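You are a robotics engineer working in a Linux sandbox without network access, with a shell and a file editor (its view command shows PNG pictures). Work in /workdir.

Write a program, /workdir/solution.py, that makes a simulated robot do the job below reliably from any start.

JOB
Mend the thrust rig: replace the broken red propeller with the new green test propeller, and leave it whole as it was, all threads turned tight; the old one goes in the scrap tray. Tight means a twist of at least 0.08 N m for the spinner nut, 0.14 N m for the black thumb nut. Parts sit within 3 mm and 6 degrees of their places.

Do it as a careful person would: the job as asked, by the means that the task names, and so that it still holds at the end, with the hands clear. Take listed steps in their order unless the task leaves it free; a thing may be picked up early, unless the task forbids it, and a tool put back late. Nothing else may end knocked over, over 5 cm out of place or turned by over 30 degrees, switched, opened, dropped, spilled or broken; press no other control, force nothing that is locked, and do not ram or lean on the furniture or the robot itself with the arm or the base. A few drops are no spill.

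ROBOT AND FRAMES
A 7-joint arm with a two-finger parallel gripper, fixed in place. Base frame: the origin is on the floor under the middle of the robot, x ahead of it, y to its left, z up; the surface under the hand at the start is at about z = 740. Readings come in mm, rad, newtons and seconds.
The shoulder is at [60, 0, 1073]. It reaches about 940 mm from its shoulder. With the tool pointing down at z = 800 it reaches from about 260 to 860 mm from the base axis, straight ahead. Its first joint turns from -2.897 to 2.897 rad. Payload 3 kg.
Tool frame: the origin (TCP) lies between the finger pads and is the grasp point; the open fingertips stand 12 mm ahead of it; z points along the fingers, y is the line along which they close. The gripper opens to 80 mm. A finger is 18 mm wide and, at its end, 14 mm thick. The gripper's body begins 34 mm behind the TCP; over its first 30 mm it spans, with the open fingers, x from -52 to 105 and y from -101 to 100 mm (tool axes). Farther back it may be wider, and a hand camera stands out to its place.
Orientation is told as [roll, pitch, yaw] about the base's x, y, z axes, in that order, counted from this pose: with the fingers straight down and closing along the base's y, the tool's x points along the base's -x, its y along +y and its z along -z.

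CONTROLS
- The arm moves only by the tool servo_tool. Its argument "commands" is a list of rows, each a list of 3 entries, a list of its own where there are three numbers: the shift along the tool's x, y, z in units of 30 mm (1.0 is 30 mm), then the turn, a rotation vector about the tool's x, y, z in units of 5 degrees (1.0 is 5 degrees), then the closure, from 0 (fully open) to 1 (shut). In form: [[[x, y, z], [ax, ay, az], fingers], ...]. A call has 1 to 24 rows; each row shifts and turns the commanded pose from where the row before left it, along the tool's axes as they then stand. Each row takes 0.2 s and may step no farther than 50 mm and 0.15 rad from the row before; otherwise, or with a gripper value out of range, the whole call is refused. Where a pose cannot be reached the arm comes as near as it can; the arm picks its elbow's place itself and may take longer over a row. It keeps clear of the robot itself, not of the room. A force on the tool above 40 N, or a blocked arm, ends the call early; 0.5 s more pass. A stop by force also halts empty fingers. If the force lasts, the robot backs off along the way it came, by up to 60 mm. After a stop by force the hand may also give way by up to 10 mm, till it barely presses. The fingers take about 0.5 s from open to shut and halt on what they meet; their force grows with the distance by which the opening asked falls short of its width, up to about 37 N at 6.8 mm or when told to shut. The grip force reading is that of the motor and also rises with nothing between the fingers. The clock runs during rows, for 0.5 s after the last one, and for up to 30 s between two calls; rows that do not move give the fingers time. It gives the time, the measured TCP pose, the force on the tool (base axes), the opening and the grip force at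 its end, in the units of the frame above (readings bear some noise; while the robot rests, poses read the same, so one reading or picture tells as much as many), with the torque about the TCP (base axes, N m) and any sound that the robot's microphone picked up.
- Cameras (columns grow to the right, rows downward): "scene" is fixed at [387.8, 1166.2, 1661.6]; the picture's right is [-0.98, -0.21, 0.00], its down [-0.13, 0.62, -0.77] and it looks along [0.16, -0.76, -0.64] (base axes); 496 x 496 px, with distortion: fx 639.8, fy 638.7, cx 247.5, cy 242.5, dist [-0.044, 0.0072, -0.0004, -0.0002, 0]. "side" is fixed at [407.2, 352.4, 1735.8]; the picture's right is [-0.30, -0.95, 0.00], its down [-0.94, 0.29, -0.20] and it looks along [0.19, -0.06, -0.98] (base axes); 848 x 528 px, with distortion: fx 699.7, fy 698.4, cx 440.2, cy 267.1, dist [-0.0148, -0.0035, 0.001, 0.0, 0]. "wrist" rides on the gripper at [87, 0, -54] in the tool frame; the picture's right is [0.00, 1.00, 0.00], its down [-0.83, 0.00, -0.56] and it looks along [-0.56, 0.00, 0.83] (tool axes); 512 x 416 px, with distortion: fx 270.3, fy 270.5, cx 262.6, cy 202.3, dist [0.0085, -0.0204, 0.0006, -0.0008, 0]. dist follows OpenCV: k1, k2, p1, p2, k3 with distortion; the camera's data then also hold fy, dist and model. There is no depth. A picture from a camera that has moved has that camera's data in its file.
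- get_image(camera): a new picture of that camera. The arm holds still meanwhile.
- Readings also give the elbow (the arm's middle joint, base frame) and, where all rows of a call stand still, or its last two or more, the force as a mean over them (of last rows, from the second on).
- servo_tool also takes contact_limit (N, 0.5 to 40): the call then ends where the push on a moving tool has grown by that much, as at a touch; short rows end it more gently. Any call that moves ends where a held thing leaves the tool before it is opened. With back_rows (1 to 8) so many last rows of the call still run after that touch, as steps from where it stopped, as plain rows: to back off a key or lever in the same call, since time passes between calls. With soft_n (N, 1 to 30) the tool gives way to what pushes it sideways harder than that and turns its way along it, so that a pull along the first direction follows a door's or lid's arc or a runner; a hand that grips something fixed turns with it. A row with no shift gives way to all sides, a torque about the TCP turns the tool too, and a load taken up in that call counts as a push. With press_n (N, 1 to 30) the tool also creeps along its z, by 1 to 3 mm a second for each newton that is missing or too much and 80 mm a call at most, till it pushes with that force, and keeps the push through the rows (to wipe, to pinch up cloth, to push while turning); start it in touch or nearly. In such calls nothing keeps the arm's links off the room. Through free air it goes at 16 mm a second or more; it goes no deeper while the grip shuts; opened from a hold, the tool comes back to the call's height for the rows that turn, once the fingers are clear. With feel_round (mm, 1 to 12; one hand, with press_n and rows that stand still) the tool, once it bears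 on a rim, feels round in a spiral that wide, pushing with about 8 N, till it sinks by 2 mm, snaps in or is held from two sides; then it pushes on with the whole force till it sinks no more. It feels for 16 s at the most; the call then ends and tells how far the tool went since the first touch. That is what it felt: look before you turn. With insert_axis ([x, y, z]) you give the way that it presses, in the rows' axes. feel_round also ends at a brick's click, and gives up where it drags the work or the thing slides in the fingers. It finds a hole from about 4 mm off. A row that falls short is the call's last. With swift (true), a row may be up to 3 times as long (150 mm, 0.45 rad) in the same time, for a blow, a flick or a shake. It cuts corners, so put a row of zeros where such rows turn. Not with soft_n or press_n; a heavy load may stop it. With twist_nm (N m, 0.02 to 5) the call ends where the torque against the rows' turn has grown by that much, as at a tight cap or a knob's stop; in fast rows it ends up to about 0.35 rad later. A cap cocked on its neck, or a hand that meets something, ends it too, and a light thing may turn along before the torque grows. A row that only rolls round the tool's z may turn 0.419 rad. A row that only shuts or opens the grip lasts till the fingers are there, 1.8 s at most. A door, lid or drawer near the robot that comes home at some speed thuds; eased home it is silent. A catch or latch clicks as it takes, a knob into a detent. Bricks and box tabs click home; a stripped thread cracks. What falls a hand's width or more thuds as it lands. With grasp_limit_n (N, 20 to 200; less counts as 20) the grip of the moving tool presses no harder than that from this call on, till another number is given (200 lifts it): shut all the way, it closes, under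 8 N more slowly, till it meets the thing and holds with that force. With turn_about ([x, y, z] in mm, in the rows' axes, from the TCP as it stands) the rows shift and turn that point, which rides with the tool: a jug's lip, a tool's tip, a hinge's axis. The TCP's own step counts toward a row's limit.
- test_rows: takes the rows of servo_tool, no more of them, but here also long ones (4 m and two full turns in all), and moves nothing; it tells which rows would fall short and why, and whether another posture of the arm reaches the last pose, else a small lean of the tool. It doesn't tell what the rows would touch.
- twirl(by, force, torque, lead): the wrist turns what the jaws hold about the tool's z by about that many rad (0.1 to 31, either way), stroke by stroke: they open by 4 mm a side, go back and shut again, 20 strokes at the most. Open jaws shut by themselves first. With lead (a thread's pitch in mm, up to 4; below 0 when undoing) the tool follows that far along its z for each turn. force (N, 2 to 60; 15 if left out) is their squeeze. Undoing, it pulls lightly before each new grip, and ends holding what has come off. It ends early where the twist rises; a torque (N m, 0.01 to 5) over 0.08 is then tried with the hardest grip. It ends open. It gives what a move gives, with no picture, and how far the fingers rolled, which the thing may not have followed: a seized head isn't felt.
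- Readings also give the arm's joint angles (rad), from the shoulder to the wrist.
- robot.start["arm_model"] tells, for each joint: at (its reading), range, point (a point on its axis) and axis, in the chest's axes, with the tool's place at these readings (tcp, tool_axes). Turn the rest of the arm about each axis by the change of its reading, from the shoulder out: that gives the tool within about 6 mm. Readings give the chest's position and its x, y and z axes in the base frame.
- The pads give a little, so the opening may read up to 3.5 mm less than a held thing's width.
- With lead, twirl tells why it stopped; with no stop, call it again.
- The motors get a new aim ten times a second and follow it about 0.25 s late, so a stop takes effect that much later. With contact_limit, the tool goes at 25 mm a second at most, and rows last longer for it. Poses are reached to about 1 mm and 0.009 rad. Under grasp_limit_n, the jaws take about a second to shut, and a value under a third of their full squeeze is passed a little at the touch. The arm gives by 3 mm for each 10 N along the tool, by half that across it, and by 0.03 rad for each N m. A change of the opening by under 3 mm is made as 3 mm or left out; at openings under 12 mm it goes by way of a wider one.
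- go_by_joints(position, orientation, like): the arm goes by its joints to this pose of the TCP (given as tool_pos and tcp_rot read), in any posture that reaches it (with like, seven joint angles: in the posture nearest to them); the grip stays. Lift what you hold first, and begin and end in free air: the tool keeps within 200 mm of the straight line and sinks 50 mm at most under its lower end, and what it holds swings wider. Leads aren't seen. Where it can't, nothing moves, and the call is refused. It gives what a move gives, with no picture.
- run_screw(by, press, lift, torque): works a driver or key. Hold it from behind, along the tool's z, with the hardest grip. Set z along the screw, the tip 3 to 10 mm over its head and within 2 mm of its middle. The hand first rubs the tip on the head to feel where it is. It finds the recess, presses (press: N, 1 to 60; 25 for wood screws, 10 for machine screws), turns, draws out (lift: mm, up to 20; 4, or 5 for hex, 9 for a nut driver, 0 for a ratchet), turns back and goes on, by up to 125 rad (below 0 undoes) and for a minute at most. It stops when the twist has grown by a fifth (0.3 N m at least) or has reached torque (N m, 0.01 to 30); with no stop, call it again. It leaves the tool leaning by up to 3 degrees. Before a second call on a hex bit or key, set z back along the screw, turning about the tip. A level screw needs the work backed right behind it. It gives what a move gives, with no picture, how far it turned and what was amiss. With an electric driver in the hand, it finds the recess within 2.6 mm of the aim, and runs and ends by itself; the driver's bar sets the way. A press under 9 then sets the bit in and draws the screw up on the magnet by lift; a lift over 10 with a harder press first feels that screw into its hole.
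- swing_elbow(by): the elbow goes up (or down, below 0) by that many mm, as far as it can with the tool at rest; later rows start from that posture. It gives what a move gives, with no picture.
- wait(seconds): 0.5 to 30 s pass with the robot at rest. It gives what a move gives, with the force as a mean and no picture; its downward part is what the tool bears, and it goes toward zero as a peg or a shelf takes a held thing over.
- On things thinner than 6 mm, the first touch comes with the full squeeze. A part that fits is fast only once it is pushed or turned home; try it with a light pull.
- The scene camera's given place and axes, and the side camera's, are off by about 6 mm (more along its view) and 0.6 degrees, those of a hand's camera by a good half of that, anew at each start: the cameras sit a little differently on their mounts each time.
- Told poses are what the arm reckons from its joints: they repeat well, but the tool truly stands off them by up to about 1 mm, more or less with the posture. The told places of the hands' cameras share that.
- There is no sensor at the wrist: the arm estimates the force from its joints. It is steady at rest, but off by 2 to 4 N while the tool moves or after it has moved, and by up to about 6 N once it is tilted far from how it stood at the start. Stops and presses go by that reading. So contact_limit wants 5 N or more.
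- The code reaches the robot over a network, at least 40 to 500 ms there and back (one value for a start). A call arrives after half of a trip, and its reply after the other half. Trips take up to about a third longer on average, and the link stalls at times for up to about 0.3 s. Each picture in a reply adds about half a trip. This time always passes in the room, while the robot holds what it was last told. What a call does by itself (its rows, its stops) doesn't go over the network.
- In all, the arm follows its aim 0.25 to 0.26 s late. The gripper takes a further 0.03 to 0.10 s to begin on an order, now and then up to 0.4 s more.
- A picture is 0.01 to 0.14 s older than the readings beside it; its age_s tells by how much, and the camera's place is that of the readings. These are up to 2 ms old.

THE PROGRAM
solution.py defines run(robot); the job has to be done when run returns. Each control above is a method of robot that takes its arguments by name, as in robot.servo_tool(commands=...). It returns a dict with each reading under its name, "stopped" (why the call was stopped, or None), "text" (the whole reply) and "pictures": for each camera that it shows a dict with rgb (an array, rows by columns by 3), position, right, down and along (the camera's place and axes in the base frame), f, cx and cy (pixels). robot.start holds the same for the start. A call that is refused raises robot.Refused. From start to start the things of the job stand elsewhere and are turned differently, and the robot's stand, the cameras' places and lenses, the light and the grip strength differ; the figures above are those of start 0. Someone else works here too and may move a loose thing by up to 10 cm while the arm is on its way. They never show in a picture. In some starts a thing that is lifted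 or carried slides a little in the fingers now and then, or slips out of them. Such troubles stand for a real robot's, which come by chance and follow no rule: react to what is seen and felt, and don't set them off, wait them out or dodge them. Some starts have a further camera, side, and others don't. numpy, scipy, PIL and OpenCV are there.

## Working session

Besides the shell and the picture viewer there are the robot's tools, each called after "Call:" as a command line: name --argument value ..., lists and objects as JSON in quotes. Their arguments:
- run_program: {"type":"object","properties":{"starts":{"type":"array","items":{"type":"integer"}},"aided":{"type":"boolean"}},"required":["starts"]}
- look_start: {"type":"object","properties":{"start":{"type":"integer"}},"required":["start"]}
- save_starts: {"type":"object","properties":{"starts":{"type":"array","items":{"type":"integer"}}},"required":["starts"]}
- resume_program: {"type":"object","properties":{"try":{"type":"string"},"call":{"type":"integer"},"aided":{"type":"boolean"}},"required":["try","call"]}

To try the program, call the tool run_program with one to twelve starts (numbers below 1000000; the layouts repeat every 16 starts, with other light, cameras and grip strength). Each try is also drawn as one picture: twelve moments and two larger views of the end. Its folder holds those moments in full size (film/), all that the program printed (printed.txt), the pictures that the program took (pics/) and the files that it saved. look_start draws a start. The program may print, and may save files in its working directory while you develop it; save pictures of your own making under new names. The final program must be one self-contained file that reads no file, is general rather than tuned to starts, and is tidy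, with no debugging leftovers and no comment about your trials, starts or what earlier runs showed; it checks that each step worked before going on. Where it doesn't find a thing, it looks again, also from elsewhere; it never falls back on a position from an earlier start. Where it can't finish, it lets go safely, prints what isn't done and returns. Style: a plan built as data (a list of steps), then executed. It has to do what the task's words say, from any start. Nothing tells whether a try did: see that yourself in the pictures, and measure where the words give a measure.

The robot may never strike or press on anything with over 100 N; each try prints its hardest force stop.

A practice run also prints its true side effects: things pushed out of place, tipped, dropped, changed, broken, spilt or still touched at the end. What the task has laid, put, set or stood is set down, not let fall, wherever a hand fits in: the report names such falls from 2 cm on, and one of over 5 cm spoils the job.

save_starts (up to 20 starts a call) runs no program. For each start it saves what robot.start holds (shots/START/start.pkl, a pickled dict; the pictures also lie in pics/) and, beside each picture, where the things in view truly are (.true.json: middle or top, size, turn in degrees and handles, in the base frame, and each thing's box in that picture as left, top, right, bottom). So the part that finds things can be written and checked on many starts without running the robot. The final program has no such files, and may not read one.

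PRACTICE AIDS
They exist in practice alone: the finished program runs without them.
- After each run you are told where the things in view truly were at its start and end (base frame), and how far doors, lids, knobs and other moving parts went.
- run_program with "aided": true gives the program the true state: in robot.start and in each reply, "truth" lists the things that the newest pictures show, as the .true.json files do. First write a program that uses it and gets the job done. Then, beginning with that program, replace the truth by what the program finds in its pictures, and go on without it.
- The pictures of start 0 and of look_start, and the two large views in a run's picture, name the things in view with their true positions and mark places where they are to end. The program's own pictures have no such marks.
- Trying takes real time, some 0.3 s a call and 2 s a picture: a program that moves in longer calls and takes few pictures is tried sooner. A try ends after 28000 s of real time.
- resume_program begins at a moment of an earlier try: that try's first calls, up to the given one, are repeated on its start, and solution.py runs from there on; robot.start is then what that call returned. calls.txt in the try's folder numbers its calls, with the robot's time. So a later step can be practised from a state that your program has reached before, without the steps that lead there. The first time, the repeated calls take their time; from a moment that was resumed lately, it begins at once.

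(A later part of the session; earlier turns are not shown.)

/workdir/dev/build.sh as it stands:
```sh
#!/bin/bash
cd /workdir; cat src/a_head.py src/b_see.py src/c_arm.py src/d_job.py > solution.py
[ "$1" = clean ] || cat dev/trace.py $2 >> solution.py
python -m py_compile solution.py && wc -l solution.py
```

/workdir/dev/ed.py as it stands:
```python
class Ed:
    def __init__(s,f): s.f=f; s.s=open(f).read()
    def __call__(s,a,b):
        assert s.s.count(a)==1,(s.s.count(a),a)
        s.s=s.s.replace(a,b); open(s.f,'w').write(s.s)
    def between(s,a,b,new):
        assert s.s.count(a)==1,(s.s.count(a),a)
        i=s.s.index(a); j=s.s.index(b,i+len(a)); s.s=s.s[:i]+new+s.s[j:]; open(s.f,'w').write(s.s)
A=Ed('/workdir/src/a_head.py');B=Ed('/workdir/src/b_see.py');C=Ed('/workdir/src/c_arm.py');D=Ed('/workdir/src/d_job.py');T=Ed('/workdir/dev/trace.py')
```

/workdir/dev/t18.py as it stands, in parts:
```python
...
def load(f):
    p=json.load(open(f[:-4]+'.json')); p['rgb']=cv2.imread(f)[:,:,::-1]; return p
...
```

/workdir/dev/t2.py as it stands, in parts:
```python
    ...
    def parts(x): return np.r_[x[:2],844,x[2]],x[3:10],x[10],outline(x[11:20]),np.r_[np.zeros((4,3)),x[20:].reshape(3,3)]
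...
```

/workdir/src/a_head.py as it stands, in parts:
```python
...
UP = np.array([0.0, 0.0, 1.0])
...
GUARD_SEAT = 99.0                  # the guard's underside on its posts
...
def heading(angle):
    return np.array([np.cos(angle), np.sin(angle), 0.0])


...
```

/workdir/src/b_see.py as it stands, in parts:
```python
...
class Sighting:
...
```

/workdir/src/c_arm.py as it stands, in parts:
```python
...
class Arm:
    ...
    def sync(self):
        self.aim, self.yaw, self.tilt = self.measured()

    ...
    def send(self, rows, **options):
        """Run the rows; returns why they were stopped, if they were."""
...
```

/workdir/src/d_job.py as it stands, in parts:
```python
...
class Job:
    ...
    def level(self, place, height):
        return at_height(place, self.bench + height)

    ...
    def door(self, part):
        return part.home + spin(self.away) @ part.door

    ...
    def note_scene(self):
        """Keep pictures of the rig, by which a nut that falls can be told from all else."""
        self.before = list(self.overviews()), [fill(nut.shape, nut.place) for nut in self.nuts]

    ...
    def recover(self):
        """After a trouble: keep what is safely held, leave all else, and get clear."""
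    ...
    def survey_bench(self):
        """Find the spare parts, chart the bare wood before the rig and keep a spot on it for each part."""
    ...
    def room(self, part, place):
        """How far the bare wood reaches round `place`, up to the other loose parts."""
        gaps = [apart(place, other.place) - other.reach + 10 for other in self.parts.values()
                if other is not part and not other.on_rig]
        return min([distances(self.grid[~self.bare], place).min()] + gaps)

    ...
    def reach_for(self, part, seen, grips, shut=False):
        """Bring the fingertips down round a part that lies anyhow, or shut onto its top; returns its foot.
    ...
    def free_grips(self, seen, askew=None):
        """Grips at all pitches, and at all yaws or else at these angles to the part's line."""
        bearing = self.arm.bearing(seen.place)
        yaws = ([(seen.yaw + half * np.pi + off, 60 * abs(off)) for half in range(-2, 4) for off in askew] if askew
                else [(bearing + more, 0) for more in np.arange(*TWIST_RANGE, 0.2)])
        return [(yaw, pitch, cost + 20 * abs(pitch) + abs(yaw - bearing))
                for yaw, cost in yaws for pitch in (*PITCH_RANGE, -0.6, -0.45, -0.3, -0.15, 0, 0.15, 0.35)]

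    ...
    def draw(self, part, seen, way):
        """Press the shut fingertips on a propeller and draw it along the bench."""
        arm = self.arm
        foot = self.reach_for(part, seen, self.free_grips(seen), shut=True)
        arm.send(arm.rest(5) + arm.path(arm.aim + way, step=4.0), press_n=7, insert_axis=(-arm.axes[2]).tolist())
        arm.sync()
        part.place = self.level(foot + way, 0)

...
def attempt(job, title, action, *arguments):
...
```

```bash
cd /workdir && f=runs/053_start435/log.txt; n=$(grep -n "DROPAT 1" $f | head -1 | cut -d: -f1); sed -n "$n,\$p" $f | grep -v "rise<\|travel<\|overviews" | cut -c1-215 | head -150
```

```text
DROPAT 1 [-92. -96.  64.] [([-68, -131, 7], 178, 90)]
#### recover 1 t=664
 354  666.7 v063 look<look_at<confirm wrist [('broken re', [607, 331, 747], 178, 90)]
            = find_propeller Sighting(place=([608.6 , 330.78, 745.4 ]), yaw=3.1079168604678866, score=(1.0), length=(100.16108870828349), width=(11.24078706931218))
 356  668.1 v064 look<look_at<confirm wrist [('broken re', [607, 331, 747], 178, 90)]
            = find_propeller Sighting(place=([601.88, 331.21, 745.4 ]), yaw=3.098817064670384, score=(1.0), length=(98.03009099768923), width=(10.180174749608675))
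            = find_propeller Sighting(place=([617.31, 332.35, 750.4 ]), yaw=3.1083587141202287, score=(0.9950026301946344), length=(81.24819954272019), width=(16.36839414075755))
            = roomiest (([620.09, 329.28, 758.9 ]), -0.03323393946956443, ([-0., -0.,  0.]))
 360  673.4 reach_for<grab<lay_free  [585.1 461.9 914.9] y0.00 [-0.3 -0. ] F [-2.4  1.9 -1.6] Tz 0.06 op 30.2 g 0.0 q0.9,0.6,-0.2,0.2 
 364  684.9 reach_for<grab<lay_free conta=7 [619.8 330.1 760.9] y-0.03 [0.  0.2] F [0.3 1.4 0.2] Tz 0.03 op 30.2 g 0.1 q0.7,0.8,-0.2,0.3 
 365  686.5 touch<reach_for<grab conta=5 [620.1 330.5 759.9] y-0.03 [0.1 0.2] F [0.2 0.5 1.3] Tz 0.13 op 30.2 g 0.2 q0.7,0.8,-0.2,0.3 stopped in row 5: the force on the tool changed by as much as was asked; the comm
 366  687.5 touch<reach_for<grab  [620.1 330.5 759.8] y-0.03 [0.2 0.1] F [-0.8 -0.5  4.5] Tz 0.15 op 30.0 g 0.0 q0.7,0.8,-0.2,0.3 
 367  688.3 touch<reach_for<grab  [620.1 330.5 759.8] y-0.03 [0.2 0.2] F [-0.4 -0.1  2.8] Tz 0.14 op 30.1 g 0.2 q0.7,0.8,-0.2,0.3 
            = touch 759.8
 368  691.1 grip<grab<lay_free grasp=20 [620.6 330.5 762.1] y-0.03 [ 0.4 -0.1] F [-1.4  1.6  2.7] Tz -0.04 op 1.9 g 22.8 q0.7,0.8,-0.2,0.3 
 369  691.1 v066 look<grab<lay_free wrist [('broken re', [608, 332, 749], 178, 65)]
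 370  692.7 lift<grab<lay_free conta=18 [619.9 329.9 767.6] y-0.03 [ 0.3 -0. ] F [-1.7  3.1 -1.4] Tz -0.05 op 1.9 g 22.4 q0.7,0.8,-0.2,0.3 
 371  692.7 v067 look<grab<lay_free wrist [('broken re', [607, 331, 755], 178, 66)]
            = roomiest (([423.37, 105.74, 762.09]), (-0.03200300000325), ([ 0.01, -0.  ,  0.  ]))
 372  698.4 carry<lower_onto<set_aside  [529.9 228.5 827.9] y-0.04 [0.2 0.1] F [-1.1  2.2 -0.4] Tz 0.12 op 1.9 g 22.7 q0.7,0.4,-0.2,0.2 
 373  702.2 carry<lower_onto<set_aside  [423.1 107.5 793.7] y-0.04 [ 0.2 -0. ] F [-1.5  0.6 -1. ] Tz 0.03 op 1.9 g 22.6 q0.6,0.2,-0.2,0.3 
 374  707.6 touch<lower_onto<set_aside conta=5 [423.3 107.9 775. ] y-0.04 [ 0.3 -0. ] F [-1.8  1.6 -0.7] Tz 0.02 op 1.9 g 22.4 q0.5,0.3,-0.2,0.4 
 375  708.7 touch<lower_onto<set_aside  [423.4 107.7 773.4] y-0.04 [ 0.3 -0. ] F [-1.7  2.1 -0.3] Tz 0.02 op 1.9 g 22.0 q0.5,0.3,-0.2,0.4 
 376  712.8 touch<lower_onto<set_aside conta=5 [423.3 107.4 762.2] y-0.04 [ 0.3 -0. ] F [-1.   0.5  0.2] Tz 0.05 op 1.9 g 22.4 q0.5,0.3,-0.1,0.4 stopped in row 17: the force on the tool changed by as much as was ask
 377  713.8 touch<lower_onto<set_aside  [423.5 107.5 762. ] y-0.04 [ 0.3 -0.1] F [-2.5  0.   5.3] Tz 0.05 op 1.9 g 22.2 q0.5,0.3,-0.1,0.4 
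 378  714.6 touch<lower_onto<set_aside  [423.7 107.5 762. ] y-0.04 [ 0.3 -0.1] F [-2.2  0.2  3.3] Tz 0.02 op 1.9 g 22.7 q0.5,0.3,-0.1,0.4 
            = touch 762.0
 379  714.6 v068 look<set_aside<lay_free wrist [('broken re', [411, 109, 749], 178, 66)]
 380  716.0 let_go<set_aside<lay_free  [423.5 107.5 761.8] y-0.04 [ 0.3 -0.1] F [-1.5  0.2  0.4] Tz 0.06 op 27.9 g 0.0 q0.5,0.3,-0.1,0.4 
 381  717.8 creep<let_go<set_aside conta=12 [423.6 107.4 785. ] y-0.04 [ 0.3 -0.1] F [-1.2  1.2 -1.3] Tz -0.08 op 27.9 g 0.2 q0.6,0.2,-0.2,0.4 
 382  717.8 v069 look<set_aside<lay_free wrist [('broken re', [411, 104, 747], 175, 90)]
 388  726.6 v070 look<look_at<confirm wrist [('broken re', [411, 104, 747], 175, 90)]
            = find_propeller Sighting(place=([398.37, 105.52, 745.4 ]), yaw=3.031738798371153, score=(1.0), length=(92.76394241280141), width=(11.12739551457485))
 389  728.9 feel_top<lay_flat<pick_propeller  [397.2  99.7 930.3] y0.29 [ 0.1 -0.1] F [-2.2  2.5 -1.1] Tz 0.14 op 0.0 g 0.1 q0.3,-0.3,-0.0,0.0 
 393  739.6 touch<feel_top<lay_flat conta=5 [397.9 104.8 767. ] y0.31 [-0.2  0.2] F [-1.  -0.2 -0.2] Tz 0.11 op 0.0 g 0.1 q0.3,0.3,-0.0,-0.0 stopped in row 12: the force on the tool changed by as much as was asked; 
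 394  740.6 touch<feel_top<lay_flat  [397.9 104.8 767. ] y0.31 [-0.2  0.2] F [-1.3 -0.5  2.5] Tz 0.10 op 0.0 g 0.2 q0.3,0.3,-0.0,-0.0 
 395  741.4 touch<feel_top<lay_flat  [397.9 104.8 767.1] y0.31 [-0.2  0.2] F [-0.9 -0.2 -0.2] Tz 0.09 op 0.0 g 0.2 q0.3,0.3,-0.0,-0.0 
            = touch 767.0
            = feel_top 755.0
            = roomiest (([398.37, 105.52, 763.2 ]), (0.2520175642515078), ([ 0., -0.,  0.]))
 397  745.0 reach_for<draw<lay_flat  [397.6 105.5 904.8] y0.31 [-0.2  0.2] F [-0.7  2.6 -2.9] Tz -0.09 op 0.0 g 0.1 q0.3,-0.3,0.0,0.0 
 401  755.1 reach_for<draw<lay_flat conta=7 [398.5 105.9 766.9] y0.25 [ 0.2 -0.1] F [-0.3  1.2 -0.6] Tz 0.15 op 0.0 g 0.0 q0.3,0.3,0.0,-0.0 
 402  756.4 touch<reach_for<draw conta=5 [398.5 105.9 766.9] y0.25 [ 0.2 -0.1] F [-0.1  1.3 -0.5] Tz 0.17 op 0.0 g 0.2 q0.3,0.3,0.0,-0.0 stopped in row 3: the force on the tool changed by as much as was asked; the c
 403  757.4 touch<reach_for<draw  [398.6 105.9 766.8] y0.25 [ 0.2 -0.2] F [-1.4  1.   4.6] Tz 0.17 op 0.0 g 0.1 q0.3,0.3,0.0,-0.0 
 404  758.2 touch<reach_for<draw  [398.6 105.9 766.8] y0.25 [ 0.2 -0.1] F [-0.6  1.2  2.3] Tz 0.16 op 0.0 g 0.1 q0.3,0.3,0.0,-0.0 
            = touch 766.8
 405  761.4 draw<lay_flat<pick_propeller press=7 [403.5 135.6 766.8] y0.25 [ 0.2 -0.5] F [-0.4 -0.6  5.5] Tz -0.05 op 0.0 g 0.8 q0.4,0.3,0.0,-0.0 
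 408  765.0 v071 look<look_at<confirm wrist [('broken re', [416, 134, 747], 175, 90)]
            = find_propeller Sighting(place=([400.78, 135.92, 745.4 ]), yaw=3.029856893188056, score=(1.0), length=(87.03924353436321), width=(11.527255906412691))
 409  766.1 feel_top<lay_flat<pick_propeller  [376.5 125.9 929.6] y0.37 [-0.   0.1] F [-1.6  1.2 -0.6] Tz -0.21 op 0.0 g 0.0 q0.4,-0.4,0.0,0.0 
 413  777.5 touch<feel_top<lay_flat conta=5 [400.6 135.4 766.8] y0.38 [-0.   0.1] F [-0.2  0.2 -1.1] Tz 0.11 op 0.0 g 0.1 q0.4,0.3,0.0,-0.0 stopped in row 15: the force on the tool changed by as much as was asked; t
 414  778.5 touch<feel_top<lay_flat  [400.6 135.4 766.7] y0.38 [ 0. -0.] F [-1.5 -0.4  4.4] Tz 0.10 op 0.0 g 0.1 q0.4,0.3,0.0,-0.0 
 415  779.4 touch<feel_top<lay_flat  [400.7 135.4 766.7] y0.38 [-0.   0.1] F [-0.9  0.   2.1] Tz 0.12 op 0.0 g 0.1 q0.4,0.3,0.0,-0.0 
            = touch 766.7
            = feel_top 754.7
            = roomiest (([400.78, 135.92, 763.2 ]), (0.3292618620023459), ([ 0., -0.,  0.]))
 417  783.0 reach_for<draw<lay_flat  [400.8 135.3 905.1] y0.38 [-0.   0.1] F [-0.   0.6  0.1] Tz -0.12 op 0.0 g 0.1 q0.4,-0.2,0.0,0.0 
 421  793.1 reach_for<draw<lay_flat conta=7 [401.3 136.1 766.9] y0.33 [-0.   0.1] F [-1.1  0.1  0.2] Tz 0.07 op 0.0 g 0.1 q0.4,0.3,0.0,-0.0 
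 422  794.1 touch<reach_for<draw conta=5 [401.2 136.1 766.9] y0.33 [-0.   0.1] F [-1.2  0.   0.4] Tz 0.08 op 0.0 g 0.1 q0.4,0.3,0.0,-0.0 stopped in row 2: the force on the tool changed by as much as was asked; the c
 423  795.1 touch<reach_for<draw  [401.3 136.1 766.8] y0.33 [-0.   0.1] F [-2.4 -0.6  5.5] Tz 0.05 op 0.0 g 0.0 q0.4,0.3,0.0,-0.0 
 424  795.9 touch<reach_for<draw  [401.4 136.1 766.8] y0.33 [-0.   0.1] F [-1.8 -0.5  3.2] Tz 0.07 op 0.0 g 0.1 q0.4,0.3,0.0,-0.0 
            = touch 766.8
 425  799.1 draw<lay_flat<pick_propeller press=7 [398.5 107.1 767. ] y0.33 [ 0.1 -0.3] F [-1.1  4.5  6.1] Tz 0.08 op 0.0 g 0.0 q0.3,0.3,0.0,-0.0 
 428  802.8 v072 look<look_at<confirm wrist [('broken re', [414, 105, 747], 175, 90)]
            = find_propeller Sighting(place=([399.49, 106.55, 745.4 ]), yaw=3.0321149864328962, score=(1.0), length=(86.42584055012034), width=(11.660841715006931))
 429  803.9 feel_top<lay_flat<pick_propeller  [371.   97.9 929.9] y0.31 [-0.2  0.1] F [-1.4  0.7 -1.9] Tz 0.03 op 0.0 g 0.0 q0.3,-0.4,0.1,0.0 
 433  814.9 touch<feel_top<lay_flat conta=5 [399.8 106.3 767. ] y0.30 [-0.   0.1] F [-2.1 -0.5  6.1] Tz 0.14 op 0.0 g 0.0 q0.3,0.3,0.0,-0.1 stopped in row 14: the force on the tool changed by as much as was asked; t
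 434  815.9 touch<feel_top<lay_flat  [399.9 106.3 766.9] y0.30 [-0.   0.1] F [-1.3 -0.6  5.2] Tz 0.14 op 0.0 g 0.2 q0.3,0.3,0.0,-0.1 
 435  816.8 touch<feel_top<lay_flat  [399.9 106.3 766.9] y0.30 [-0.   0.1] F [-0.8 -0.3  3.3] Tz 0.14 op 0.0 g 0.3 q0.3,0.3,0.0,-0.1 
            = touch 766.9
            = feel_top 754.9
            = roomiest (([399.49, 106.55, 763.2 ]), (0.8538516421814906), ([ 0., -0.,  0.]))
 437  820.4 reach_for<draw<lay_flat  [399.6 106.5 905.1] y0.30 [-0.   0.1] F [-2.   2.4 -1.4] Tz -0.07 op 0.0 g 0.2 q0.2,-0.3,0.1,0.0 
 441  831.8 reach_for<draw<lay_flat conta=7 [399.9 106.4 767. ] y0.85 [ 0.1 -0.1] F [-1.8  1.5 -1.4] Tz -0.04 op 0.0 g 0.2 q0.3,0.3,0.0,0.0 stopped in row 9: the force on the tool changed by as much as was asked; th
 442  833.1 touch<reach_for<draw conta=5 [399.9 106.3 767. ] y0.85 [ 0.1 -0.1] F [-2.   1.4 -1.5] Tz -0.05 op 0.0 g 0.0 q0.3,0.3,0.0,0.0 stopped in row 4: the force on the tool changed by as much as was asked; the c
 443  834.2 touch<reach_for<draw  [400.  106.4 766.9] y0.85 [ 0.2 -0.2] F [-3.3  1.1  3.7] Tz -0.04 op 0.0 g 0.0 q0.3,0.3,0.0,0.0 
 444  835.0 touch<reach_for<draw  [400.  106.4 766.9] y0.85 [ 0.2 -0.2] F [-2.6  1.3  1.3] Tz -0.04 op 0.0 g 0.0 q0.3,0.3,0.0,0.0 
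            = touch 766.9
 445  838.1 draw<lay_flat<pick_propeller press=7 [402.  129.1 767. ] y0.85 [-0.1 -0.2] F [ 0.4  0.8 -3. ] Tz -0.06 op 0.0 g 0.0 q0.4,0.3,-0.0,0.0 stopped in row 13: the force on the tool passed its limit at 40 N (th
 448  842.9 v073 look<look_at<confirm wrist [('broken re', [417, 125, 747], 174, 90)]
            = find_propeller Sighting(place=([404.04, 126.68, 745.4 ]), yaw=3.0276618672369837, score=(1.0), length=(89.81490600659349), width=(11.227718806636702))
 449  844.0 feel_top<lay_flat<pick_propeller  [377.5 126.  930.7] y0.38 [-0.   0.1] F [-0.4 -0.  -1.8] Tz -0.15 op 0.0 g 0.0 q0.3,-0.4,0.1,0.0 
 453  854.9 touch<feel_top<lay_flat conta=5 [404.2 126.5 766.9] y0.35 [-0.1 -0.1] F [-1.6 -0.7 -2.1] Tz 0.08 op 0.0 g 0.0 q0.3,0.3,0.0,-0.1 stopped in row 13: the force on the tool changed by as much as was asked; t
 454  855.9 touch<feel_top<lay_flat  [404.2 126.5 766.8] y0.35 [-0.1 -0.1] F [-2.9 -0.9  2.9] Tz 0.06 op 0.0 g 0.1 q0.3,0.3,0.0,-0.1 
 455  856.8 touch<feel_top<lay_flat  [404.2 126.5 766.8] y0.35 [-0.1 -0.1] F [-2.5 -0.9  1.4] Tz 0.06 op 0.0 g 0.0 q0.3,0.3,0.0,-0.1 
            = touch 766.8
            = feel_top 754.8
            = roomiest (([404.04, 126.68, 763.2 ]), (0.9025446745994816), ([ 0., -0.,  0.]))
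 457  860.4 reach_for<draw<lay_flat  [403.9 126.6 905.3] y0.35 [ 0.  -0.1] F [-2.   2.2 -1.8] Tz -0.10 op 0.0 g 0.0 q0.3,-0.2,0.1,0.0 
 461  871.7 reach_for<draw<lay_flat conta=7 [404.  126.8 767. ] y0.90 [ 0.1 -0.1] F [-1.   1.3  1.1] Tz 0.05 op 0.0 g 0.0 q0.3,0.3,0.0,0.0 
 462  873.0 touch<reach_for<draw conta=5 [404.  126.7 767. ] y0.90 [ 0. -0.] F [-1.1  0.8  0.1] Tz 0.04 op 0.0 g 0.1 q0.3,0.3,0.0,-0.0 stopped in row 3: the force on the tool changed by as much as was asked; the com
 463  874.0 touch<reach_for<draw  [404.1 126.8 766.9] y0.90 [ 0.1 -0.1] F [-2.4  0.4  5.2] Tz 0.04 op 0.0 g 0.1 q0.4,0.3,0.0,-0.0 
 464  874.8 touch<reach_for<draw  [404.1 126.8 766.9] y0.90 [ 0. -0.] F [-1.7  0.7  2.7] Tz 0.04 op 0.0 g 0.1 q0.3,0.3,0.0,-0.0 
            = touch 766.9
 465  878.0 draw<lay_flat<pick_propeller press=7 [401.5  97.8 766.9] y0.90 [ 0.2 -0.2] F [0.9 4.  7.8] Tz 0.04 op 0.0 g 0.1 q0.3,0.3,0.0,-0.0 
!!!! recover 1: the red propeller does not lie flat
 466  878.0 v074 look wrist [('broken re', [415, 97, 747], 174, 90)]
 467  879.9 recover  [401.2  97.4 766.9] y0.90 [ 0.1 -0.1] F [-1.   0.8 -0.7] Tz -0.02 op 30.0 g 0.2 q0.3,0.3,0.0,-0.0 
 468  885.3 recover conta=20 [400.4  96.6 881.7] y0.90 [ 0.1 -0.1] F [-1.9  0.6 -2.5] Tz -0.08 op 30.0 g 0.1 q0.2,-0.2,0.0,0.0 
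 469  886.7 recover conta=20 [400.2  96.4 900.6] y0.90 [ 0.1 -0.1] F [ 0.2  1.3 -2.7] Tz -0.11 op 30.0 g 0.1 q0.2,-0.2,0.0,0.0 
 472  890.0 v075 look<look_at<confirm wrist [('broken re', [416, 96, 747], 176, 90)]
            = find_propeller Sighting(place=([403.88,  97.86, 745.4 ]), yaw=3.0557501073199678, score=(1.0), length=(91.7824534694011), width=(11.241544930006663))
 473  892.0 feel_top<lay_flat<pick_propeller  [374.9  89.6 930.9] y0.28 [0.1 0.3] F [ 0.1  2.  -1.9] Tz -0.10 op 0.0 g 24.6 q0.2,-0.4,0.1,0.1 
 477  902.9 touch<feel_top<lay_flat conta=5 [404.4  97.9 767.1] y0.28 [-0.3 -0.1] F [ 0.7  0.6 -0.7] Tz 0.13 op 0.0 g 24.9 q0.2,0.3,0.0,-0.2 stopped in row 13: the force on the tool changed by as much as was asked; 
 478  903.9 touch<feel_top<lay_flat  [404.5  97.9 767.1] y0.28 [-0.3 -0.1] F [0.3 0.5 1.9] Tz 0.15 op 0.0 g 24.6 q0.2,0.3,0.0,-0.2 
 479  904.8 touch<feel_top<lay_flat  [404.5  97.9 767.1] y0.28 [-0.3 -0.1] F [0.  0.4 2. ] Tz 0.15 op 0.0 g 24.8 q0.2,0.3,0.0,-0.2 
            = touch 767.1
            = feel_top 755.1
            = roomiest (([403.88,  97.86, 763.2 ]), (-0.3730259582069923), ([-0., -0.,  0.]))
 481  908.4 reach_for<draw<lay_flat  [403.6  97.9 904.9] y0.28 [-0.2 -0.2] F [-0.8 -0.4 -1.7] Tz -0.06 op 0.0 g 25.0 q0.1,-0.3,0.2,0.1 
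 485  920.0 reach_for<draw<lay_flat conta=7 [404.3  97.5 766.9] y-0.37 [0.  0.1] F [-0.2 -0.1  1. ] Tz 0.05 op 0.0 g 24.6 q0.1,0.3,0.1,-0.3 
 486  921.4 touch<reach_for<draw conta=5 [404.2  97.5 767. ] y-0.37 [-0.1  0.1] F [-0.3  0.8 -1.7] Tz 0.03 op 0.0 g 25.1 q0.1,0.3,0.1,-0.3 stopped in row 3: the force on the tool changed by as much as was asked; the
 487  922.4 touch<reach_for<draw  [404.3  97.5 766.9] y-0.37 [0.  0.1] F [-1.6  0.2  4.3] Tz 0.01 op 0.0 g 24.8 q0.1,0.3,0.1,-0.3 
 488  923.3 touch<reach_for<draw  [404.3  97.5 766.9] y-0.37 [0.  0.1] F [-1.   0.4  1.6] Tz 0.03 op 0.0 g 24.9 q0.1,0.3,0.1,-0.3 
            = touch 766.9
 489  925.4 draw<lay_flat<pick_propeller press=7 [404.3 101.6 767.1] y-0.37 [-0.1  0.2] F [-1.5  0.8 -2.9] Tz -0.02 op 0.0 g 0.1 q0.1,0.3,0.1,-0.3 stopped in row 8: the force on the tool passed its limit at 40 N (th
 492  930.6 v076 look<look_at<confirm wrist [('broken re', [417, 100, 747], 176, 90)]
            = find_propeller Sighting(place=([409.64, 100.85, 745.4 ]), yaw=3.056163591372084, score=(1.0), length=(97.54243843473168), width=(10.760346300688338))
 493  931.7 feel_top<lay_flat<pick_propeller  [380.9 118.7 930.9] y0.35 [-0.  -0.3] F [ 0.4  2.5 -1.7] Tz -0.03 op 0.0 g 0.1 q0.2,-0.4,0.2,0.1 
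 497  942.8 touch<feel_top<lay_flat conta=5 [409. 101. 767.] y0.29 [-0.1  0.3] F [-2.5  0.1 -1.7] Tz 0.08 op 0.0 g 0.0 q0.2,0.3,0.0,-0.2 stopped in row 14: the force on the tool changed by as much as was asked; the 
 498  943.8 touch<feel_top<lay_flat  [409.1 101.  767. ] y0.29 [-0.1  0.2] F [-4.1 -0.3  4.1] Tz 0.07 op 0.0 g 0.0 q0.2,0.3,0.0,-0.2 
 499  944.6 touch<feel_top<lay_flat  [409.1 101.  767. ] y0.29 [-0.1  0.3] F [-3.2 -0.2  1.4] Tz 0.09 op 0.0 g 0.1 q0.2,0.3,0.0,-0.2 
            = touch 767.0
            = feel_top 755.0
            = roomiest (([409.64, 100.85, 763.2 ]), (1.4305533631909029), ([ 0., -0.,  0.]))
 501  948.3 reach_for<draw<lay_flat  [409.9 101.3 905.1] y0.29 [-0.1  0.3] F [-1.   1.5 -1.3] Tz -0.04 op 0.0 g 0.0 q0.1,-0.2,0.2,0.1 
 505  961.2 reach_for<draw<lay_flat conta=7 [409.6 100.9 767. ] y1.43 [0.2 0.1] F [-3.7  0.7  3. ] Tz 0.09 op 0.1 g 0.5 q0.3,0.3,0.0,0.0 
 506  962.4 touch<reach_for<draw conta=5 [409.7 100.8 767.1] y1.43 [0.3 0.1] F [-1.8  2.1 -1.2] Tz -0.01 op 0.0 g 0.2 q0.3,0.3,0.0,0.0 stopped in row 3: the force on the tool changed by as much as was asked; the com
 507  963.5 touch<reach_for<draw  [409.8 100.8 767. ] y1.43 [0.3 0.1] F [-3.   1.5  4.6] Tz -0.01 op 0.1 g 0.6 q0.3,0.3,0.0,0.0 
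 508  964.3 touch<reach_for<draw  [409.3 101.4 767.2] y1.43 [0.1 0.2] F [-2.1  1.5 -1.1] Tz 0.01 op 0.0 g 0.1 q0.3,0.3,0.0,0.0 
            = touch 767.0
 509  967.5 draw<lay_flat<pick_propeller press=7 [412.8 130.4 766.9] y1.43 [0.1 0.1] F [ 0.2 -2.5  6.8] Tz 0.07 op 0.0 g 0.1 q0.4,0.3,0.0,0.0 
 512  973.6 v077 look<look_at<confirm wrist [('broken re', [420, 130, 747], 176, 90)]
            = find_propeller Sighting(place=([405.89, 132.19, 745.4 ]), yaw=3.0481224623038266, score=(1.0), length=(86.31216495204936), width=(11.10750486509897))
 513  974.7 feel_top<lay_flat<pick_propeller  [387.4 122.1 930. ] y0.35 [-0.3 -0.4] F [ 2.9  2.3 -1. ] Tz -0.11 op 0.0 g 0.3 q0.2,-0.4,0.2,0.1 
 517  985.9 touch<feel_top<lay_flat conta=5 [405.5 132.6 767.1] y0.36 [ 0.3 -0. ] F [-0.6  2.3  0.2] Tz -0.04 op 0.0 g 0.1 q0.3,0.3,0.1,-0.2 stopped in row 15: the force on the tool changed by as much as was asked; 
 518  987.0 touch<feel_top<lay_flat  [405.6 132.6 767. ] y0.36 [ 0.3 -0. ] F [-1.6  2.   4.9] Tz -0.04 op 0.0 g 0.1 q0.3,0.3,0.1,-0.2 
 519  987.8 touch<feel_top<lay_flat  [405.6 132.6 767. ] y0.36 [ 0.3 -0. ] F [-0.9  2.1  2.9] Tz -0.06 op 0.0 g 0.0 q0.3,0.3,0.1,-0.2 
            = touch 767.0
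            = feel_top 755.0
            = roomiest (([405.89, 132.19, 763.2 ]), (-0.2852143931773163), ([-0., -0.,  0.]))
 521  991.4 reach_for<draw<lay_flat  [405.5 131.9 905. ] y0.37 [0.4 0. ] F [-1.4  0.2 -2.3] Tz -0.02 op 0.0 g 0.1 q0.2,-0.2,0.2,0.1 
 528 1007.2 reach_for<draw<lay_flat conta=7 [406.2 133.2 766.8] y-0.29 [-0.3 -0. ] F [ 0.6  2.2 -0.7] Tz 0.03 op 0.0 g 0.0 q0.3,0.3,0.0,-0.1 
 529 1008.3 touch<reach_for<draw conta=5 [405.5 132.8 767.2] y-0.29 [-0.3  0.1] F [ 0.1  2.6 -0.5] Tz 0.02 op 0.0 g 0.2 q0.3,0.3,0.0,-0.1 stopped in row 3: the force on the tool changed by as much as was asked; the 
 530 1009.4 touch<reach_for<draw  [405.7 132.9 767.1] y-0.29 [-0.3 -0. ] F [-0.7  2.1  4.1] Tz 0.00 op 0.0 g 0.1 q0.3,0.3,0.0,-0.1 
 531 1010.2 touch<reach_for<draw  [405.7 132.9 767.1] y-0.29 [-0.3 -0. ] F [-0.2  2.2  1.8] Tz 0.03 op 0.0 g 0.1 q0.3,0.3,0.0,-0.1 
            = touch 767.1
 532 1013.4 draw<lay_flat<pick_propeller press=7 [403.3 104.  766.8] y-0.28 [ 0.3 -0.1] F [0.3 4.  6.6] Tz 0.01 op 0.0 g 0.1 q0.2,0.3,0.0,-0.1 
 535 1018.5 v078 look<look_at<confirm wrist [('broken re', [417, 101, 747], 176, 90)]
            = find_propeller Sighting(place=([404.48, 102.52, 745.4 ]), yaw=3.054059433438326, score=(1.0), length=(89.68532388457707), width=(11.377725400621614))
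```

```bash
cd /workdir && for s in 433 435 441; do echo == $s; grep -n "40 N\|force on the tool rose\|above" runs/053_start$s/log.txt | cut -c1-260 | head; done; grep -h "draw<" runs/029*/log.txt | wc -l
```

```text
== 433
517: 405  763.1 draw<lay_flat<pick_propeller press=7 [506.4  61.4 766.9] y0.05 [-0.1 -0.2] F [0.3 2.4 1.2] Tz 0.16 op 0.0 g 0.0 q0.1,0.4,-0.0,0.0 stopped in row 12: the force on the tool passed its limit at 40 N (the readings are from after the stop); the 
752: 593 1147.5 draw<lay_flat<pick_propeller press=7 [523.8  82.1 768. ] y0.08 [-0.3 -0.2] F [-0.5  1.3 -1. ] Tz 0.05 op 4.3 g 0.0 q0.1,0.4,0.1,-0.1 stopped in row 13: the force on the tool passed its limit at 40 N (the readings are from after the stop); the 
== 435
563: 445  838.1 draw<lay_flat<pick_propeller press=7 [402.  129.1 767. ] y0.85 [-0.1 -0.2] F [ 0.4  0.8 -3. ] Tz -0.06 op 0.0 g 0.0 q0.4,0.3,-0.0,0.0 stopped in row 13: the force on the tool passed its limit at 40 N (the readings are from after the stop); the 
618: 489  925.4 draw<lay_flat<pick_propeller press=7 [404.3 101.6 767.1] y-0.37 [-0.1  0.2] F [-1.5  0.8 -2.9] Tz -0.02 op 0.0 g 0.1 q0.1,0.3,0.1,-0.3 stopped in row 8: the force on the tool passed its limit at 40 N (the readings are from after the stop); the 
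910: 724 1408.0 draw<lay_flat<pick_propeller press=7 [415.6 109.  767.2] y0.84 [-0.   0.2] F [-1.6  0.6 -0.5] Tz 0.05 op 0.0 g 0.1 q0.3,0.3,-0.0,0.1 stopped in row 8: the force on the tool passed its limit at 40 N (the readings are from after the stop); the c
1122: 893 1751.6 recover  [422.5 110.9 767.1] y1.52 [ 0.1 -0.2] F [-1.1  3.5  2.3] Tz 0.07 op 26.5 g 0.1 q0.2,0.3,0.0,-0.1 stopped in row 1: the force on the tool passed its limit at 40 N (the readings are from after the stop); the c
== 441
471: 370  697.5 draw<lay_flat<pick_propeller press=7 [330.6 685.9 751.5] y1.15 [-0.2  0.2] F [ 0.  -0.7  1.6] Tz -0.08 op 0.0 g 0.1 q1.2,1.0,0.1,-0.1 stopped in row 8: the force on the tool passed its limit at 40 N (the readings are from after the stop); the c
0
```

```bash
cd /workdir && cp -r src keep/src_052 && python - <<'EOF'
exec(open('dev/ed.py').read())
D('''    def draw(self, part, seen, way):
        """Press the shut fingertips on a propeller and draw it along the bench."""
        arm = self.arm
        foot = self.reach_for(part, seen, self.free_grips(seen), shut=True)
        arm.send(''','''    def draw(self, part, foot, way):
        """Press the shut fingertips on the propeller under them and draw it along the bench."""
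        arm = self.arm
        arm.send(''')
D('''                self.draw(part, seen, back * np.dot(self.door(part) - seen.place - back * 10, back))
''','''                foot = self.reach_for(part, seen, self.free_grips(seen), shut=True)
                self.draw(part, foot, back * np.dot(self.door(part) - seen.place - back * 10, back))
''')
D('''        """Feel whether a fallen propeller lies flat; one that stands on edge is drawn sideways to topple it."""
''','''        """Feel whether a fallen propeller lies flat; one that stands on edge is pulled over by a leaning fingertip."""
''')
D('''            aside = heading(seen.yaw + np.pi / 2) * 30
            self.draw(part, seen, max(aside, -aside, key=lambda way: self.room(part, seen.place + way)))
''','''            crosswise = product(seen.yaw + np.pi * np.arange(-1.5, 2), (-0.35, 0.35), [0])
            foot = self.reach_for(part, seen, crosswise, shut=True)
            self.draw(part, foot, np.cross(self.arm.tilt, UP) * 50)
''')
EOF
grep -l "resume\|arm_model" dev/*.py; grep -n "class Sighting" -A14 src/b_see.py; grep -n "= calibrate" runs/053_start435/log.txt runs/053_start433/log.txt | cut -c1-330; ls runs/053_start435 | grep -v "^v"; sed -n 350,358p runs/053_start435/calls.txt | cut -c1-150; grep -n "def white_balance" -A12 src/b_see.py
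```

```text
159:class Sighting:
160-    place: np.ndarray
161-    yaw: float = 0.0
162-    score: float = 1.0
163-    length: float = 0.0
164-    width: float = 0.0
165-    tilt: np.ndarray = None
166-    eye: np.ndarray = None
167-
168-
169-def spread(points, score=1.0):
170-    """The middle, the long axis and the extent of a patch."""
171-    middle = points.mean(0)
172-    off = points[:, :2] - middle[:2]
173-    minor, major = np.linalg.eigh(off.T @ off)[1].T
runs/053_start435/log.txt:20:            = calibrate (([-0.1 , -2.77,  5.87, -0.  ,  0.  , -0.  ,  0.  ]), Sighting(place=([674.9 , 461.91, 839.  ]), yaw=(1.57257917881434), score=0.9595588235294118, length=0.0, width=0.0))
runs/053_start435/log.txt:31:            = calibrate (([-0.11, -2.55,  5.54, -0.  ,  0.  , -0.  ,  0.  ]), Sighting(place=([674.9 , 461.91, 839.4 ]), yaw=(1.5725308524119386), score=0.9595588235294118, length=0.0, width=0.0))
runs/053_start433/log.txt:20:            = calibrate (([ 2.5 , -0.56,  5.9 , -0.  ,  0.  ,  0.  ,  0.  ]), Sighting(place=([675.12, 410.97, 839.  ]), yaw=(1.5682987857677215), score=0.9485294117647058, length=0.0, width=0.0))
runs/053_start433/log.txt:31:            = calibrate (([ 2.5 , -0.39,  5.65, -0.  ,  0.  ,  0.  ,  0.  ]), Sighting(place=([675.12, 410.97, 839.3 ]), yaw=(1.5682840596234155), score=0.9485294117647058, length=0.0, width=0.0))
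calls.txt
film
film.png
log.txt
pics
printed.txt
solution.py
350 658.0 s get_image
351 659.7 s servo_tool
352 664.5 s servo_tool
353 666.7 s servo_tool
354 666.8 s get_image
355 668.1 s servo_tool
356 668.3 s get_image
357 669.6 s servo_tool
358 671.8 s servo_tool
127:def white_balance(picture):
128-    """Gains that undo a camera's colour cast: the coolest of a picture's pale tones are those of grey things."""
129-    rgb = cv2.blur(np.asarray(picture['rgb'], np.float32), (5, 5)).reshape(-1, 3)
130-    rgb = rgb[(rgb.min(1) > 35) & (rgb.max(1) < 245) & (np.ptp(rgb, axis=1) < 0.45 * rgb.max(1))]
131-    if len(rgb) < 1000:
132-        return np.ones(3)
133-    coolest = rgb[np.argsort(warmth(rgb))[len(rgb) // 30:len(rgb) // 5]]
134-    return np.median(coolest[:, 1:2] / coolest, axis=0)
135-
136-
137-def wood_tone(chart):
138-    """The warmth and the brightness of the bench top in this chart."""
139-    r, g, b = channels(chart.rgb)
```

Call:
save_starts --starts '[433,435]'

```text
shots/433: start.pkl, pics/000_scene.true.json, pics/000_wrist.true.json, pics/000_side.true.json
shots/435: start.pkl, pics/000_scene.true.json, pics/000_wrist.true.json, pics/000_side.true.json
```

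```bash
cd /workdir && cat > dev/x16.py <<'EOF'

# experiment (resumed): an on-edge red propeller is laid flat and scrapped
SETUP = {435: ([-0.11, -2.55, 5.54], [674.9, 461.91, 839.4], {'guard': (440, 623), 'spinner nut': (608, 176), 'near thumb nut': (447, 375), 'far thumb nut': (406, 462), 'red propeller': (411, 104)}),
         433: ([2.5, -0.39, 5.65], [675.12, 410.97, 839.3], {'guard': (462, 583), 'spinner nut': (431, 237), 'near thumb nut': (445, 328), 'far thumb nut': (411, 431), 'red propeller': (520, 70)})}
def run(robot):
    import os
    start = 435 if '435' in os.getcwd() else 433 if '433' in os.getcwd() else START
    now = robot.start
    class Proxy:
        def __getattr__(self, name): return getattr(robot, name)
    proxy = Proxy(); proxy.start = _pk.load(open('/workdir/shots/%d/start.pkl' % start, 'rb'))
    job = Job(proxy); arm = job.arm
    arm.now = now; arm.closure = float(np.clip(1 - arm.opening / 80, 0, 1)); arm.sync()
    mount, place, lying = SETUP[start]
    arm.mount[:3] = mount; job.rig = Sighting(np.array(place), np.pi / 2); job.away = 0.0; job.bench = place[2] - GUARD_SEAT
    for part in job.parts.values():
        part.home = job.level(job.rig.place + heading(job.rig.yaw) * part.along, part.seat); part.place, part.yaw = part.home, job.rig.yaw
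    job.recover(); job.survey_bench(); job.note_scene()
    for name, at in lying.items():
        job.parts[name].on_rig = False; job.parts[name].place = job.level(at, 0)
    job.parts['red propeller'].fell = True
    attempt(job, 'scrap', Job.scrap, 'red propeller')
EOF
sed -i 's/else START/else 435/' dev/x16.py; dev/build.sh dev dev/x16.py; grep -n "rise<draw\|travel<look_at<confirm" runs/053_start433/log.txt | sed -n 14,24p | cut -c1-120;  grep -n "DROPAT" runs/053_start433/log.txt
```

```text
1946 solution.py
649: 511  977.4 travel<look_at<confirm  [493.6  84.3 929.9] y0.20 [-0.1  0.3] F [-0.1  1.1  0.4] Tz 0.05 op 0.0 g 24.9 q
679: 535 1025.3 travel<look_at<confirm  [484.1  54.9 929.8] y0.13 [ 0.1 -0.2] F [ 1.2 -1.6  0.1] Tz -0.04 op 30.0 g 0.1 
704: 555 1070.4 travel<look_at<confirm  [494.4  83.4 930.5] y0.19 [ 0.2 -0.1] F [0.9 0.4 0.3] Tz 0.12 op 0.0 g 25.6 q0.2
729: 575 1113.2 travel<look_at<confirm  [487.   54.7 930.3] y0.13 [0.2 0.3] F [ 1.5  1.5 -0.7] Tz 0.11 op 0.0 g 25.9 q0.
754: 595 1151.1 travel<look_at<confirm  [496.3  82.6 929.6] y0.18 [0.  0.1] F [ 0.6  0.1 -1.7] Tz 0.20 op 0.3 g 0.1 q0.1
783: 618 1200.7 travel<look_at<confirm  [488.3  46.6 930.3] y0.10 [ 0.  -0.3] F [ 1.5 -0.1 -0.6] Tz -0.02 op 30.2 g 0.1 
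808: 638 1241.9 travel<look_at<confirm  [498.   75.4 929.1] y0.17 [-0.1 -0.3] F [1.5 1.8 1.4] Tz 0.13 op 0.0 g 21.8 q0.1
833: 658 1282.2 travel<look_at<confirm  [487.8  48.  930.6] y0.11 [ 0.  -0.1] F [ 1.3 -0.4 -0.2] Tz 0.01 op 0.0 g 21.7 q
858: 678 1325.4 travel<look_at<confirm  [499.8  76.2 929.6] y0.17 [ 0. -0.] F [ 1.1  0.4 -0.1] Tz -0.03 op 0.0 g 21.4 q0
887: 701 1372.2 travel<look_at<confirm  [490.9  48.4 929.7] y0.11 [-0.2  0.1] F [-0.1 -0.6 -0.3] Tz 0.05 op 30.0 g 0.0 q
912: 721 1414.2 travel<look_at<confirm  [502.8  76.3 931. ] y0.16 [0.1 0. ] F [ 0.2  0.  -0.8] Tz 0.02 op 0.0 g 25.4 q0.
354:DROPAT 1 [-76. 161.  63.] [([-86, 166, 4], -22, 0)]
433:DROPAT 2 [-72. 150.  73.] [([-76, 138, 7], -174, 90)]
```

Call:
resume_program --try "053_start435" --call 387 --aided true

```text
start 435: the program ran to its end; ended at 924 s after 106 calls; force stops 0; side effects: none; picture: runs/055_start435/film.png
truly, at the start (base frame, mm): green test propeller middle [508.0, 259.0, 762.0], turned -116.0 degrees; propeller guard middle [675.0, 462.0, 850.0], turned -90.0 degrees; spinner nut middle [675.0, 462.0, 826.0], turned -90.0 degrees; black thumb nut middle [675.0, 380.0, 850.0], turned -90.0 degrees; black thumb nut middle [675.0, 544.0, 850.0], turned -90.0 degrees; broken red propeller middle [684.0, 468.0, 811.0], turned -145.0 degrees; scrap tray top [740.0, 140.0, 744.0], turned -90.0 degrees; propeller peg middle [508.0, 259.0, 753.0], turned -116.0 degrees
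truly, at the end (base frame, mm): green test propeller middle [508.0, 259.0, 762.0], turned -116.0 degrees; propeller guard middle [440.0, 623.0, 751.0], turned -90.0 degrees; spinner nut middle [608.0, 176.0, 750.0], turned -59.0 degrees; black thumb nut middle [447.0, 375.0, 746.0], turned -178.0 degrees; black thumb nut middle [406.0, 462.0, 746.0], turned -71.0 degrees; broken red propeller middle [731.0, 151.0, 748.0], turned -88.0 degrees; scrap tray top [740.0, 140.0, 744.0], turned -90.0 degrees; scrap tray middle [740.0, 140.0, 755.0], turned -90.0 degrees; propeller peg middle [508.0, 259.0, 753.0], turned -116.0 degrees; thrust rig leaflet middle [963.0, 384.0, 873.0], turned -85.0 degrees
```

```bash
cd /workdir && grep -v "rise<\|travel<\|overviews\|touch" runs/055_start435/log.txt | sed -n '/#### scrap/,$p' | cut -c1-200 | head -50
```

```text
#### scrap t=754
  21  758.3 v011 look<look_at<confirm wrist [('scrap tra', [740, 140, 755], -90, 0)]
            = find_tray Sighting(place=([740.9 , 139.91, 762.4 ]), yaw=1.6057029118347832, score=0.8975903987884521, length=0.0, width=0.0)
  23  762.5 v012 look<look_at<confirm wrist [('broken re', [411, 104, 747], 175, 90)]
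            = find_propeller Sighting(place=([396.72, 105.48, 745.4 ]), yaw=3.0300880781811834, score=(1.0), length=(86.57789234730404), width=(11.286228917540956))
            = roomiest (([396.72, 105.48, 753.9 ]), -0.1115045754086097, ([-0., -0.,  0.]))
  24  766.7 reach_for<grab<lay_free  [385.5  95.5 928.4] y0.29 [ 0.1 -0.1] F [-1.4  0.2 -2.4] Tz 0.03 op 29.0 g 0.1 q0.3,-0.4,-0.0,-0.0 
  28  778.2 reach_for<grab<lay_free conta=7 [397.5 105.7 756.9] y-0.11 [ 0.3 -0.3] F [-0.9  2.4 -1. ] Tz 0.11 op 29.0 g 0.0 q0.3,0.3,0.0,-0.1 
  31  782.7 grip<grab<lay_free grasp=20 [396.7 106.3 752.8] y-0.11 [ 0.3 -0.3] F [-0.5  1.2 -0.8] Tz 0.08 op 8.9 g 21.7 q0.3,0.3,0.0,-0.1 
  32  782.7 v013 look<grab<lay_free wrist [('broken re', [411, 105, 747], 174, 90)]
  33  784.3 lift<grab<lay_free conta=18 [397.  105.4 761.4] y-0.11 [ 0.3 -0.3] F [-1.7  1.6 -2.4] Tz -0.11 op 8.9 g 21.8 q0.3,0.3,0.0,-0.1 
  34  784.3 v014 look<grab<lay_free wrist [('broken re', [411, 104, 756], 174, 90)]
            = free_spot [538.9   85.91 740.4 ]
            = roomiest (([538.78,  85.86, 752.8 ]), (-0.1115045754086097), ([ 0., -0.,  0.]))
  35  788.8 carry<lower_onto<set_aside  [538.8  86.1 782.8] y-0.11 [ 0.3 -0.3] F [-1.9  0.7 -2. ] Tz -0.19 op 8.8 g 21.3 q0.2,0.4,0.0,-0.0 
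  41  800.3 v015 look<set_aside<lay_free wrist [('broken re', [553, 85, 748], 174, 90)]
  42  801.7 let_go<set_aside<lay_free  [539.1  86.7 753.3] y-0.11 [ 0.3 -0.3] F [-0.6  2.7 -0.6] Tz 0.17 op 27.8 g 0.2 q0.2,0.5,0.0,-0.0 
  43  803.5 creep<let_go<set_aside conta=12 [538.1  86.2 776.9] y-0.11 [ 0.3 -0.3] F [-1.7  0.7  0.1] Tz -0.08 op 27.8 g 0.0 q0.2,0.4,0.0,-0.0 
  44  803.5 v016 look<set_aside<lay_free wrist [('broken re', [552, 77, 747], 173, 90)]
  47  807.9 v017 look<look_at<confirm wrist [('broken re', [552, 77, 747], 173, 90)]
            = find_propeller Sighting(place=([543.16,  77.57, 745.4 ]), yaw=3.0092957882607685, score=(1.0), length=(97.140931907408), width=(10.914755630993398))
  48  810.0 feel_top<lay_flat<pick_propeller  [513.2  82.1 930.2] y0.18 [-0.3  0.2] F [ 0.5  1.7 -3. ] Tz 0.02 op 0.0 g 0.0 q0.1,-0.0,0.0,-0.0 
            = feel_top 754.9
            = roomiest (([543.3 ,  78.59, 765.47]), (1.438499461465872), ([-0.35,  0.05, -0.  ]))
  56  826.4 reach_for<lay_flat<pick_propeller  [542.9  77.7 905.9] y0.16 [ 0.3 -0.2] F [-0.3  0.2 -1.1] Tz -0.07 op 0.0 g 0.0 q0.1,0.1,0.0,0.0 
  60  840.9 reach_for<lay_flat<pick_propeller conta=7 [543.7  79.2 768.6] y1.44 [-19.9   2.9] F [-1.3  1.3  1.2] Tz 0.07 op 0.0 g 0.1 q0.2,0.5,0.0,-0.6 
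  64  846.8 draw<lay_flat<pick_propeller press=7 [546.   96.8 763.3] y1.44 [-20.    2.9] F [-3.9  0.8  3.2] Tz -0.03 op 0.0 g 0.8 q0.2,0.5,0.0,-0.6 
  68  859.4 v018 look<look_at<confirm wrist [('broken re', [555, 86, 744], 171, 0)]
            = find_propeller Sighting(place=([552.25,  85.78, 745.4 ]), yaw=3.0029328533831277, score=(1.0), length=(103.3315982564191), width=(16.12234312328781))
  69  860.6 feel_top<lay_flat<pick_propeller  [519.1  90.  930.6] y0.19 [-0.2  0.2] F [-0.9  1.2 -0.9] Tz -0.07 op 0.0 g 0.1 q0.1,-0.0,0.1,-0.0 
            = feel_top 748.8
            = roomiest (([552.25,  85.78, 754.1 ]), (-0.13865980020666546), ([ 0., -0.,  0.]))
  79  882.0 v019 look<look_at<come_close wrist [('broken re', [555, 86, 744], 171, 0)]
            = find_propeller Sighting(place=([551.14,  86.33, 745.4 ]), yaw=3.0021542756217046, score=(1.0), length=(104.02950371670477), width=(15.651864161877437))
  80  883.7 locate_hub<pick_propeller<hold  [534.2  88.2 865.3] y1.44 [0.1 0.2] F [-1.  -0.8 -1.8] Tz -0.10 op 0.0 g 0.1 q-0.1,0.2,0.2,-0.1 
  81  886.5 creep<locate_hub<pick_propeller conta=12 [548.6  66.2 828.2] y1.43 [0.1 0.2] F [ 0.3  2.3 -2. ] Tz 0.07 op 0.0 g 0.0 q-0.1,0.3,0.2,-0.1 
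  82  886.5 v020 look<locate_hub<pick_propeller wrist [('broken re', [555, 86, 744], 171, 0)]
            = find_hole Sighting(place=([543.37,  87.36, 749.7 ]), yaw=0.0, score=1.3169159889221191, length=0.0, width=0.0)
  83  888.2 locate_hub<pick_propeller<hold  [548.2  65.9 828.6] y-0.14 [ 0.1 -0. ] F [-0.3  1.5 -1.4] Tz 0.06 op 0.0 g 0.1 q0.2,0.3,-0.1,0.1 
  84  890.2 creep<locate_hub<pick_propeller conta=12 [531.4  88.5 828.6] y-0.14 [ 0.  -0.1] F [ 0.2  1.5 -2.3] Tz -0.08 op 0.0 g 0.0 q0.3,0.3,-0.1,0.1 
  85  890.2 v021 look<locate_hub<pick_propeller wrist [('broken re', [555, 86, 744], 171, 0)]
            = find_hole Sighting(place=([542.5 ,  87.93, 749.7 ]), yaw=0.0, score=1.1739046573638916, length=0.0, width=0.0)
            = locate_hub [543.3   87.92 740.4 ]
  86  892.2 grip_top<pick_propeller<hold  [543.9  87.  777.6] y-0.14 [ 0.1 -0.1] F [-0.9  1.9 -1.6] Tz 0.12 op 30.0 g 0.1 q0.2,0.4,-0.1,0.1 
  87  894.0 creep<grip_top<pick_propeller conta=12 [543.9  87.7 754. ] y-0.14 [ 0.1 -0.1] F [ 0.3  2.2 -1.5] Tz -0.06 op 30.0 g 0.1 q0.2,0.5,-0.0,0.1 
  88  895.5 settle<grip_top<pick_propeller  [543.5  87.7 754.3] y-0.14 [ 0.1 -0.1] F [ 0.3  0.9 -1.9] Tz 0.00 op 30.0 g 0.0 q0.2,0.5,-0.0,0.1 
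  89  896.7 grip<shut_on<grip_top grasp=200 [543.5  87.7 754.3] y-0.14 [ 0.1 -0.1] F [ 0.2  0.9 -1.9] Tz -0.02 op 13.9 g 43.3 q0.2,0.5,-0.0,0.1 
  90  896.7 v022 look<pick_propeller<hold wrist [('broken re', [554, 86, 745], 172, 0)]
  91  898.9 lift<pick_propeller<hold conta=18 [543.3  87.9 768.4] y-0.14 [ 0.1 -0.1] F [ 0.1  1.9 -1.4] Tz -0.10 op 13.9 g 43.0 q0.2,0.5,-0.0,0.1 
  92  898.9 v023 look<pick_propeller<hold wrist [('broken re', [555, 86, 759], 172, 0)]
```

Call:
resume_program --try "053_start433" --call 511 --aided true

```text
start 433: the program ran to its end; ended at 1226 s after 132 calls; force stops 1, the hardest at 40 N; side effects: none; picture: runs/056_start433/film.png
truly, at the start (base frame, mm): green test propeller middle [681.0, 66.0, 762.0], turned -111.0 degrees; propeller guard middle [675.0, 412.0, 850.0], turned -90.0 degrees; spinner nut middle [675.0, 412.0, 826.0], turned -90.0 degrees; black thumb nut middle [675.0, 330.0, 850.0], turned -90.0 degrees; black thumb nut middle [675.0, 494.0, 850.0], turned -90.0 degrees; broken red propeller middle [684.0, 418.0, 811.0], turned -145.0 degrees; scrap tray top [579.0, 241.0, 744.0], turned -177.0 degrees; scrap tray middle [579.0, 241.0, 755.0], turned -177.0 degrees; propeller peg middle [681.0, 66.0, 753.0], turned -111.0 degrees
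truly, at the end (base frame, mm): green test propeller middle [681.0, 66.0, 762.0], turned -111.0 degrees; propeller guard middle [462.0, 583.0, 751.0], turned -89.0 degrees; spinner nut middle [431.0, 237.0, 750.0], turned -55.0 degrees; black thumb nut middle [445.0, 328.0, 746.0], turned -179.0 degrees; black thumb nut middle [411.0, 431.0, 746.0], turned 179.0 degrees; broken red propeller middle [592.0, 229.0, 748.0], turned 173.0 degrees; scrap tray top [579.0, 241.0, 744.0], turned -177.0 degrees; scrap tray middle [579.0, 241.0, 755.0], turned -177.0 degrees; propeller peg middle [681.0, 66.0, 753.0], turned -111.0 degrees; thrust rig leaflet middle [913.0, 319.0, 873.0], turned -79.0 degrees; timer battery middle [600.0, 640.0, 751.0], turned -82.0 degrees
```

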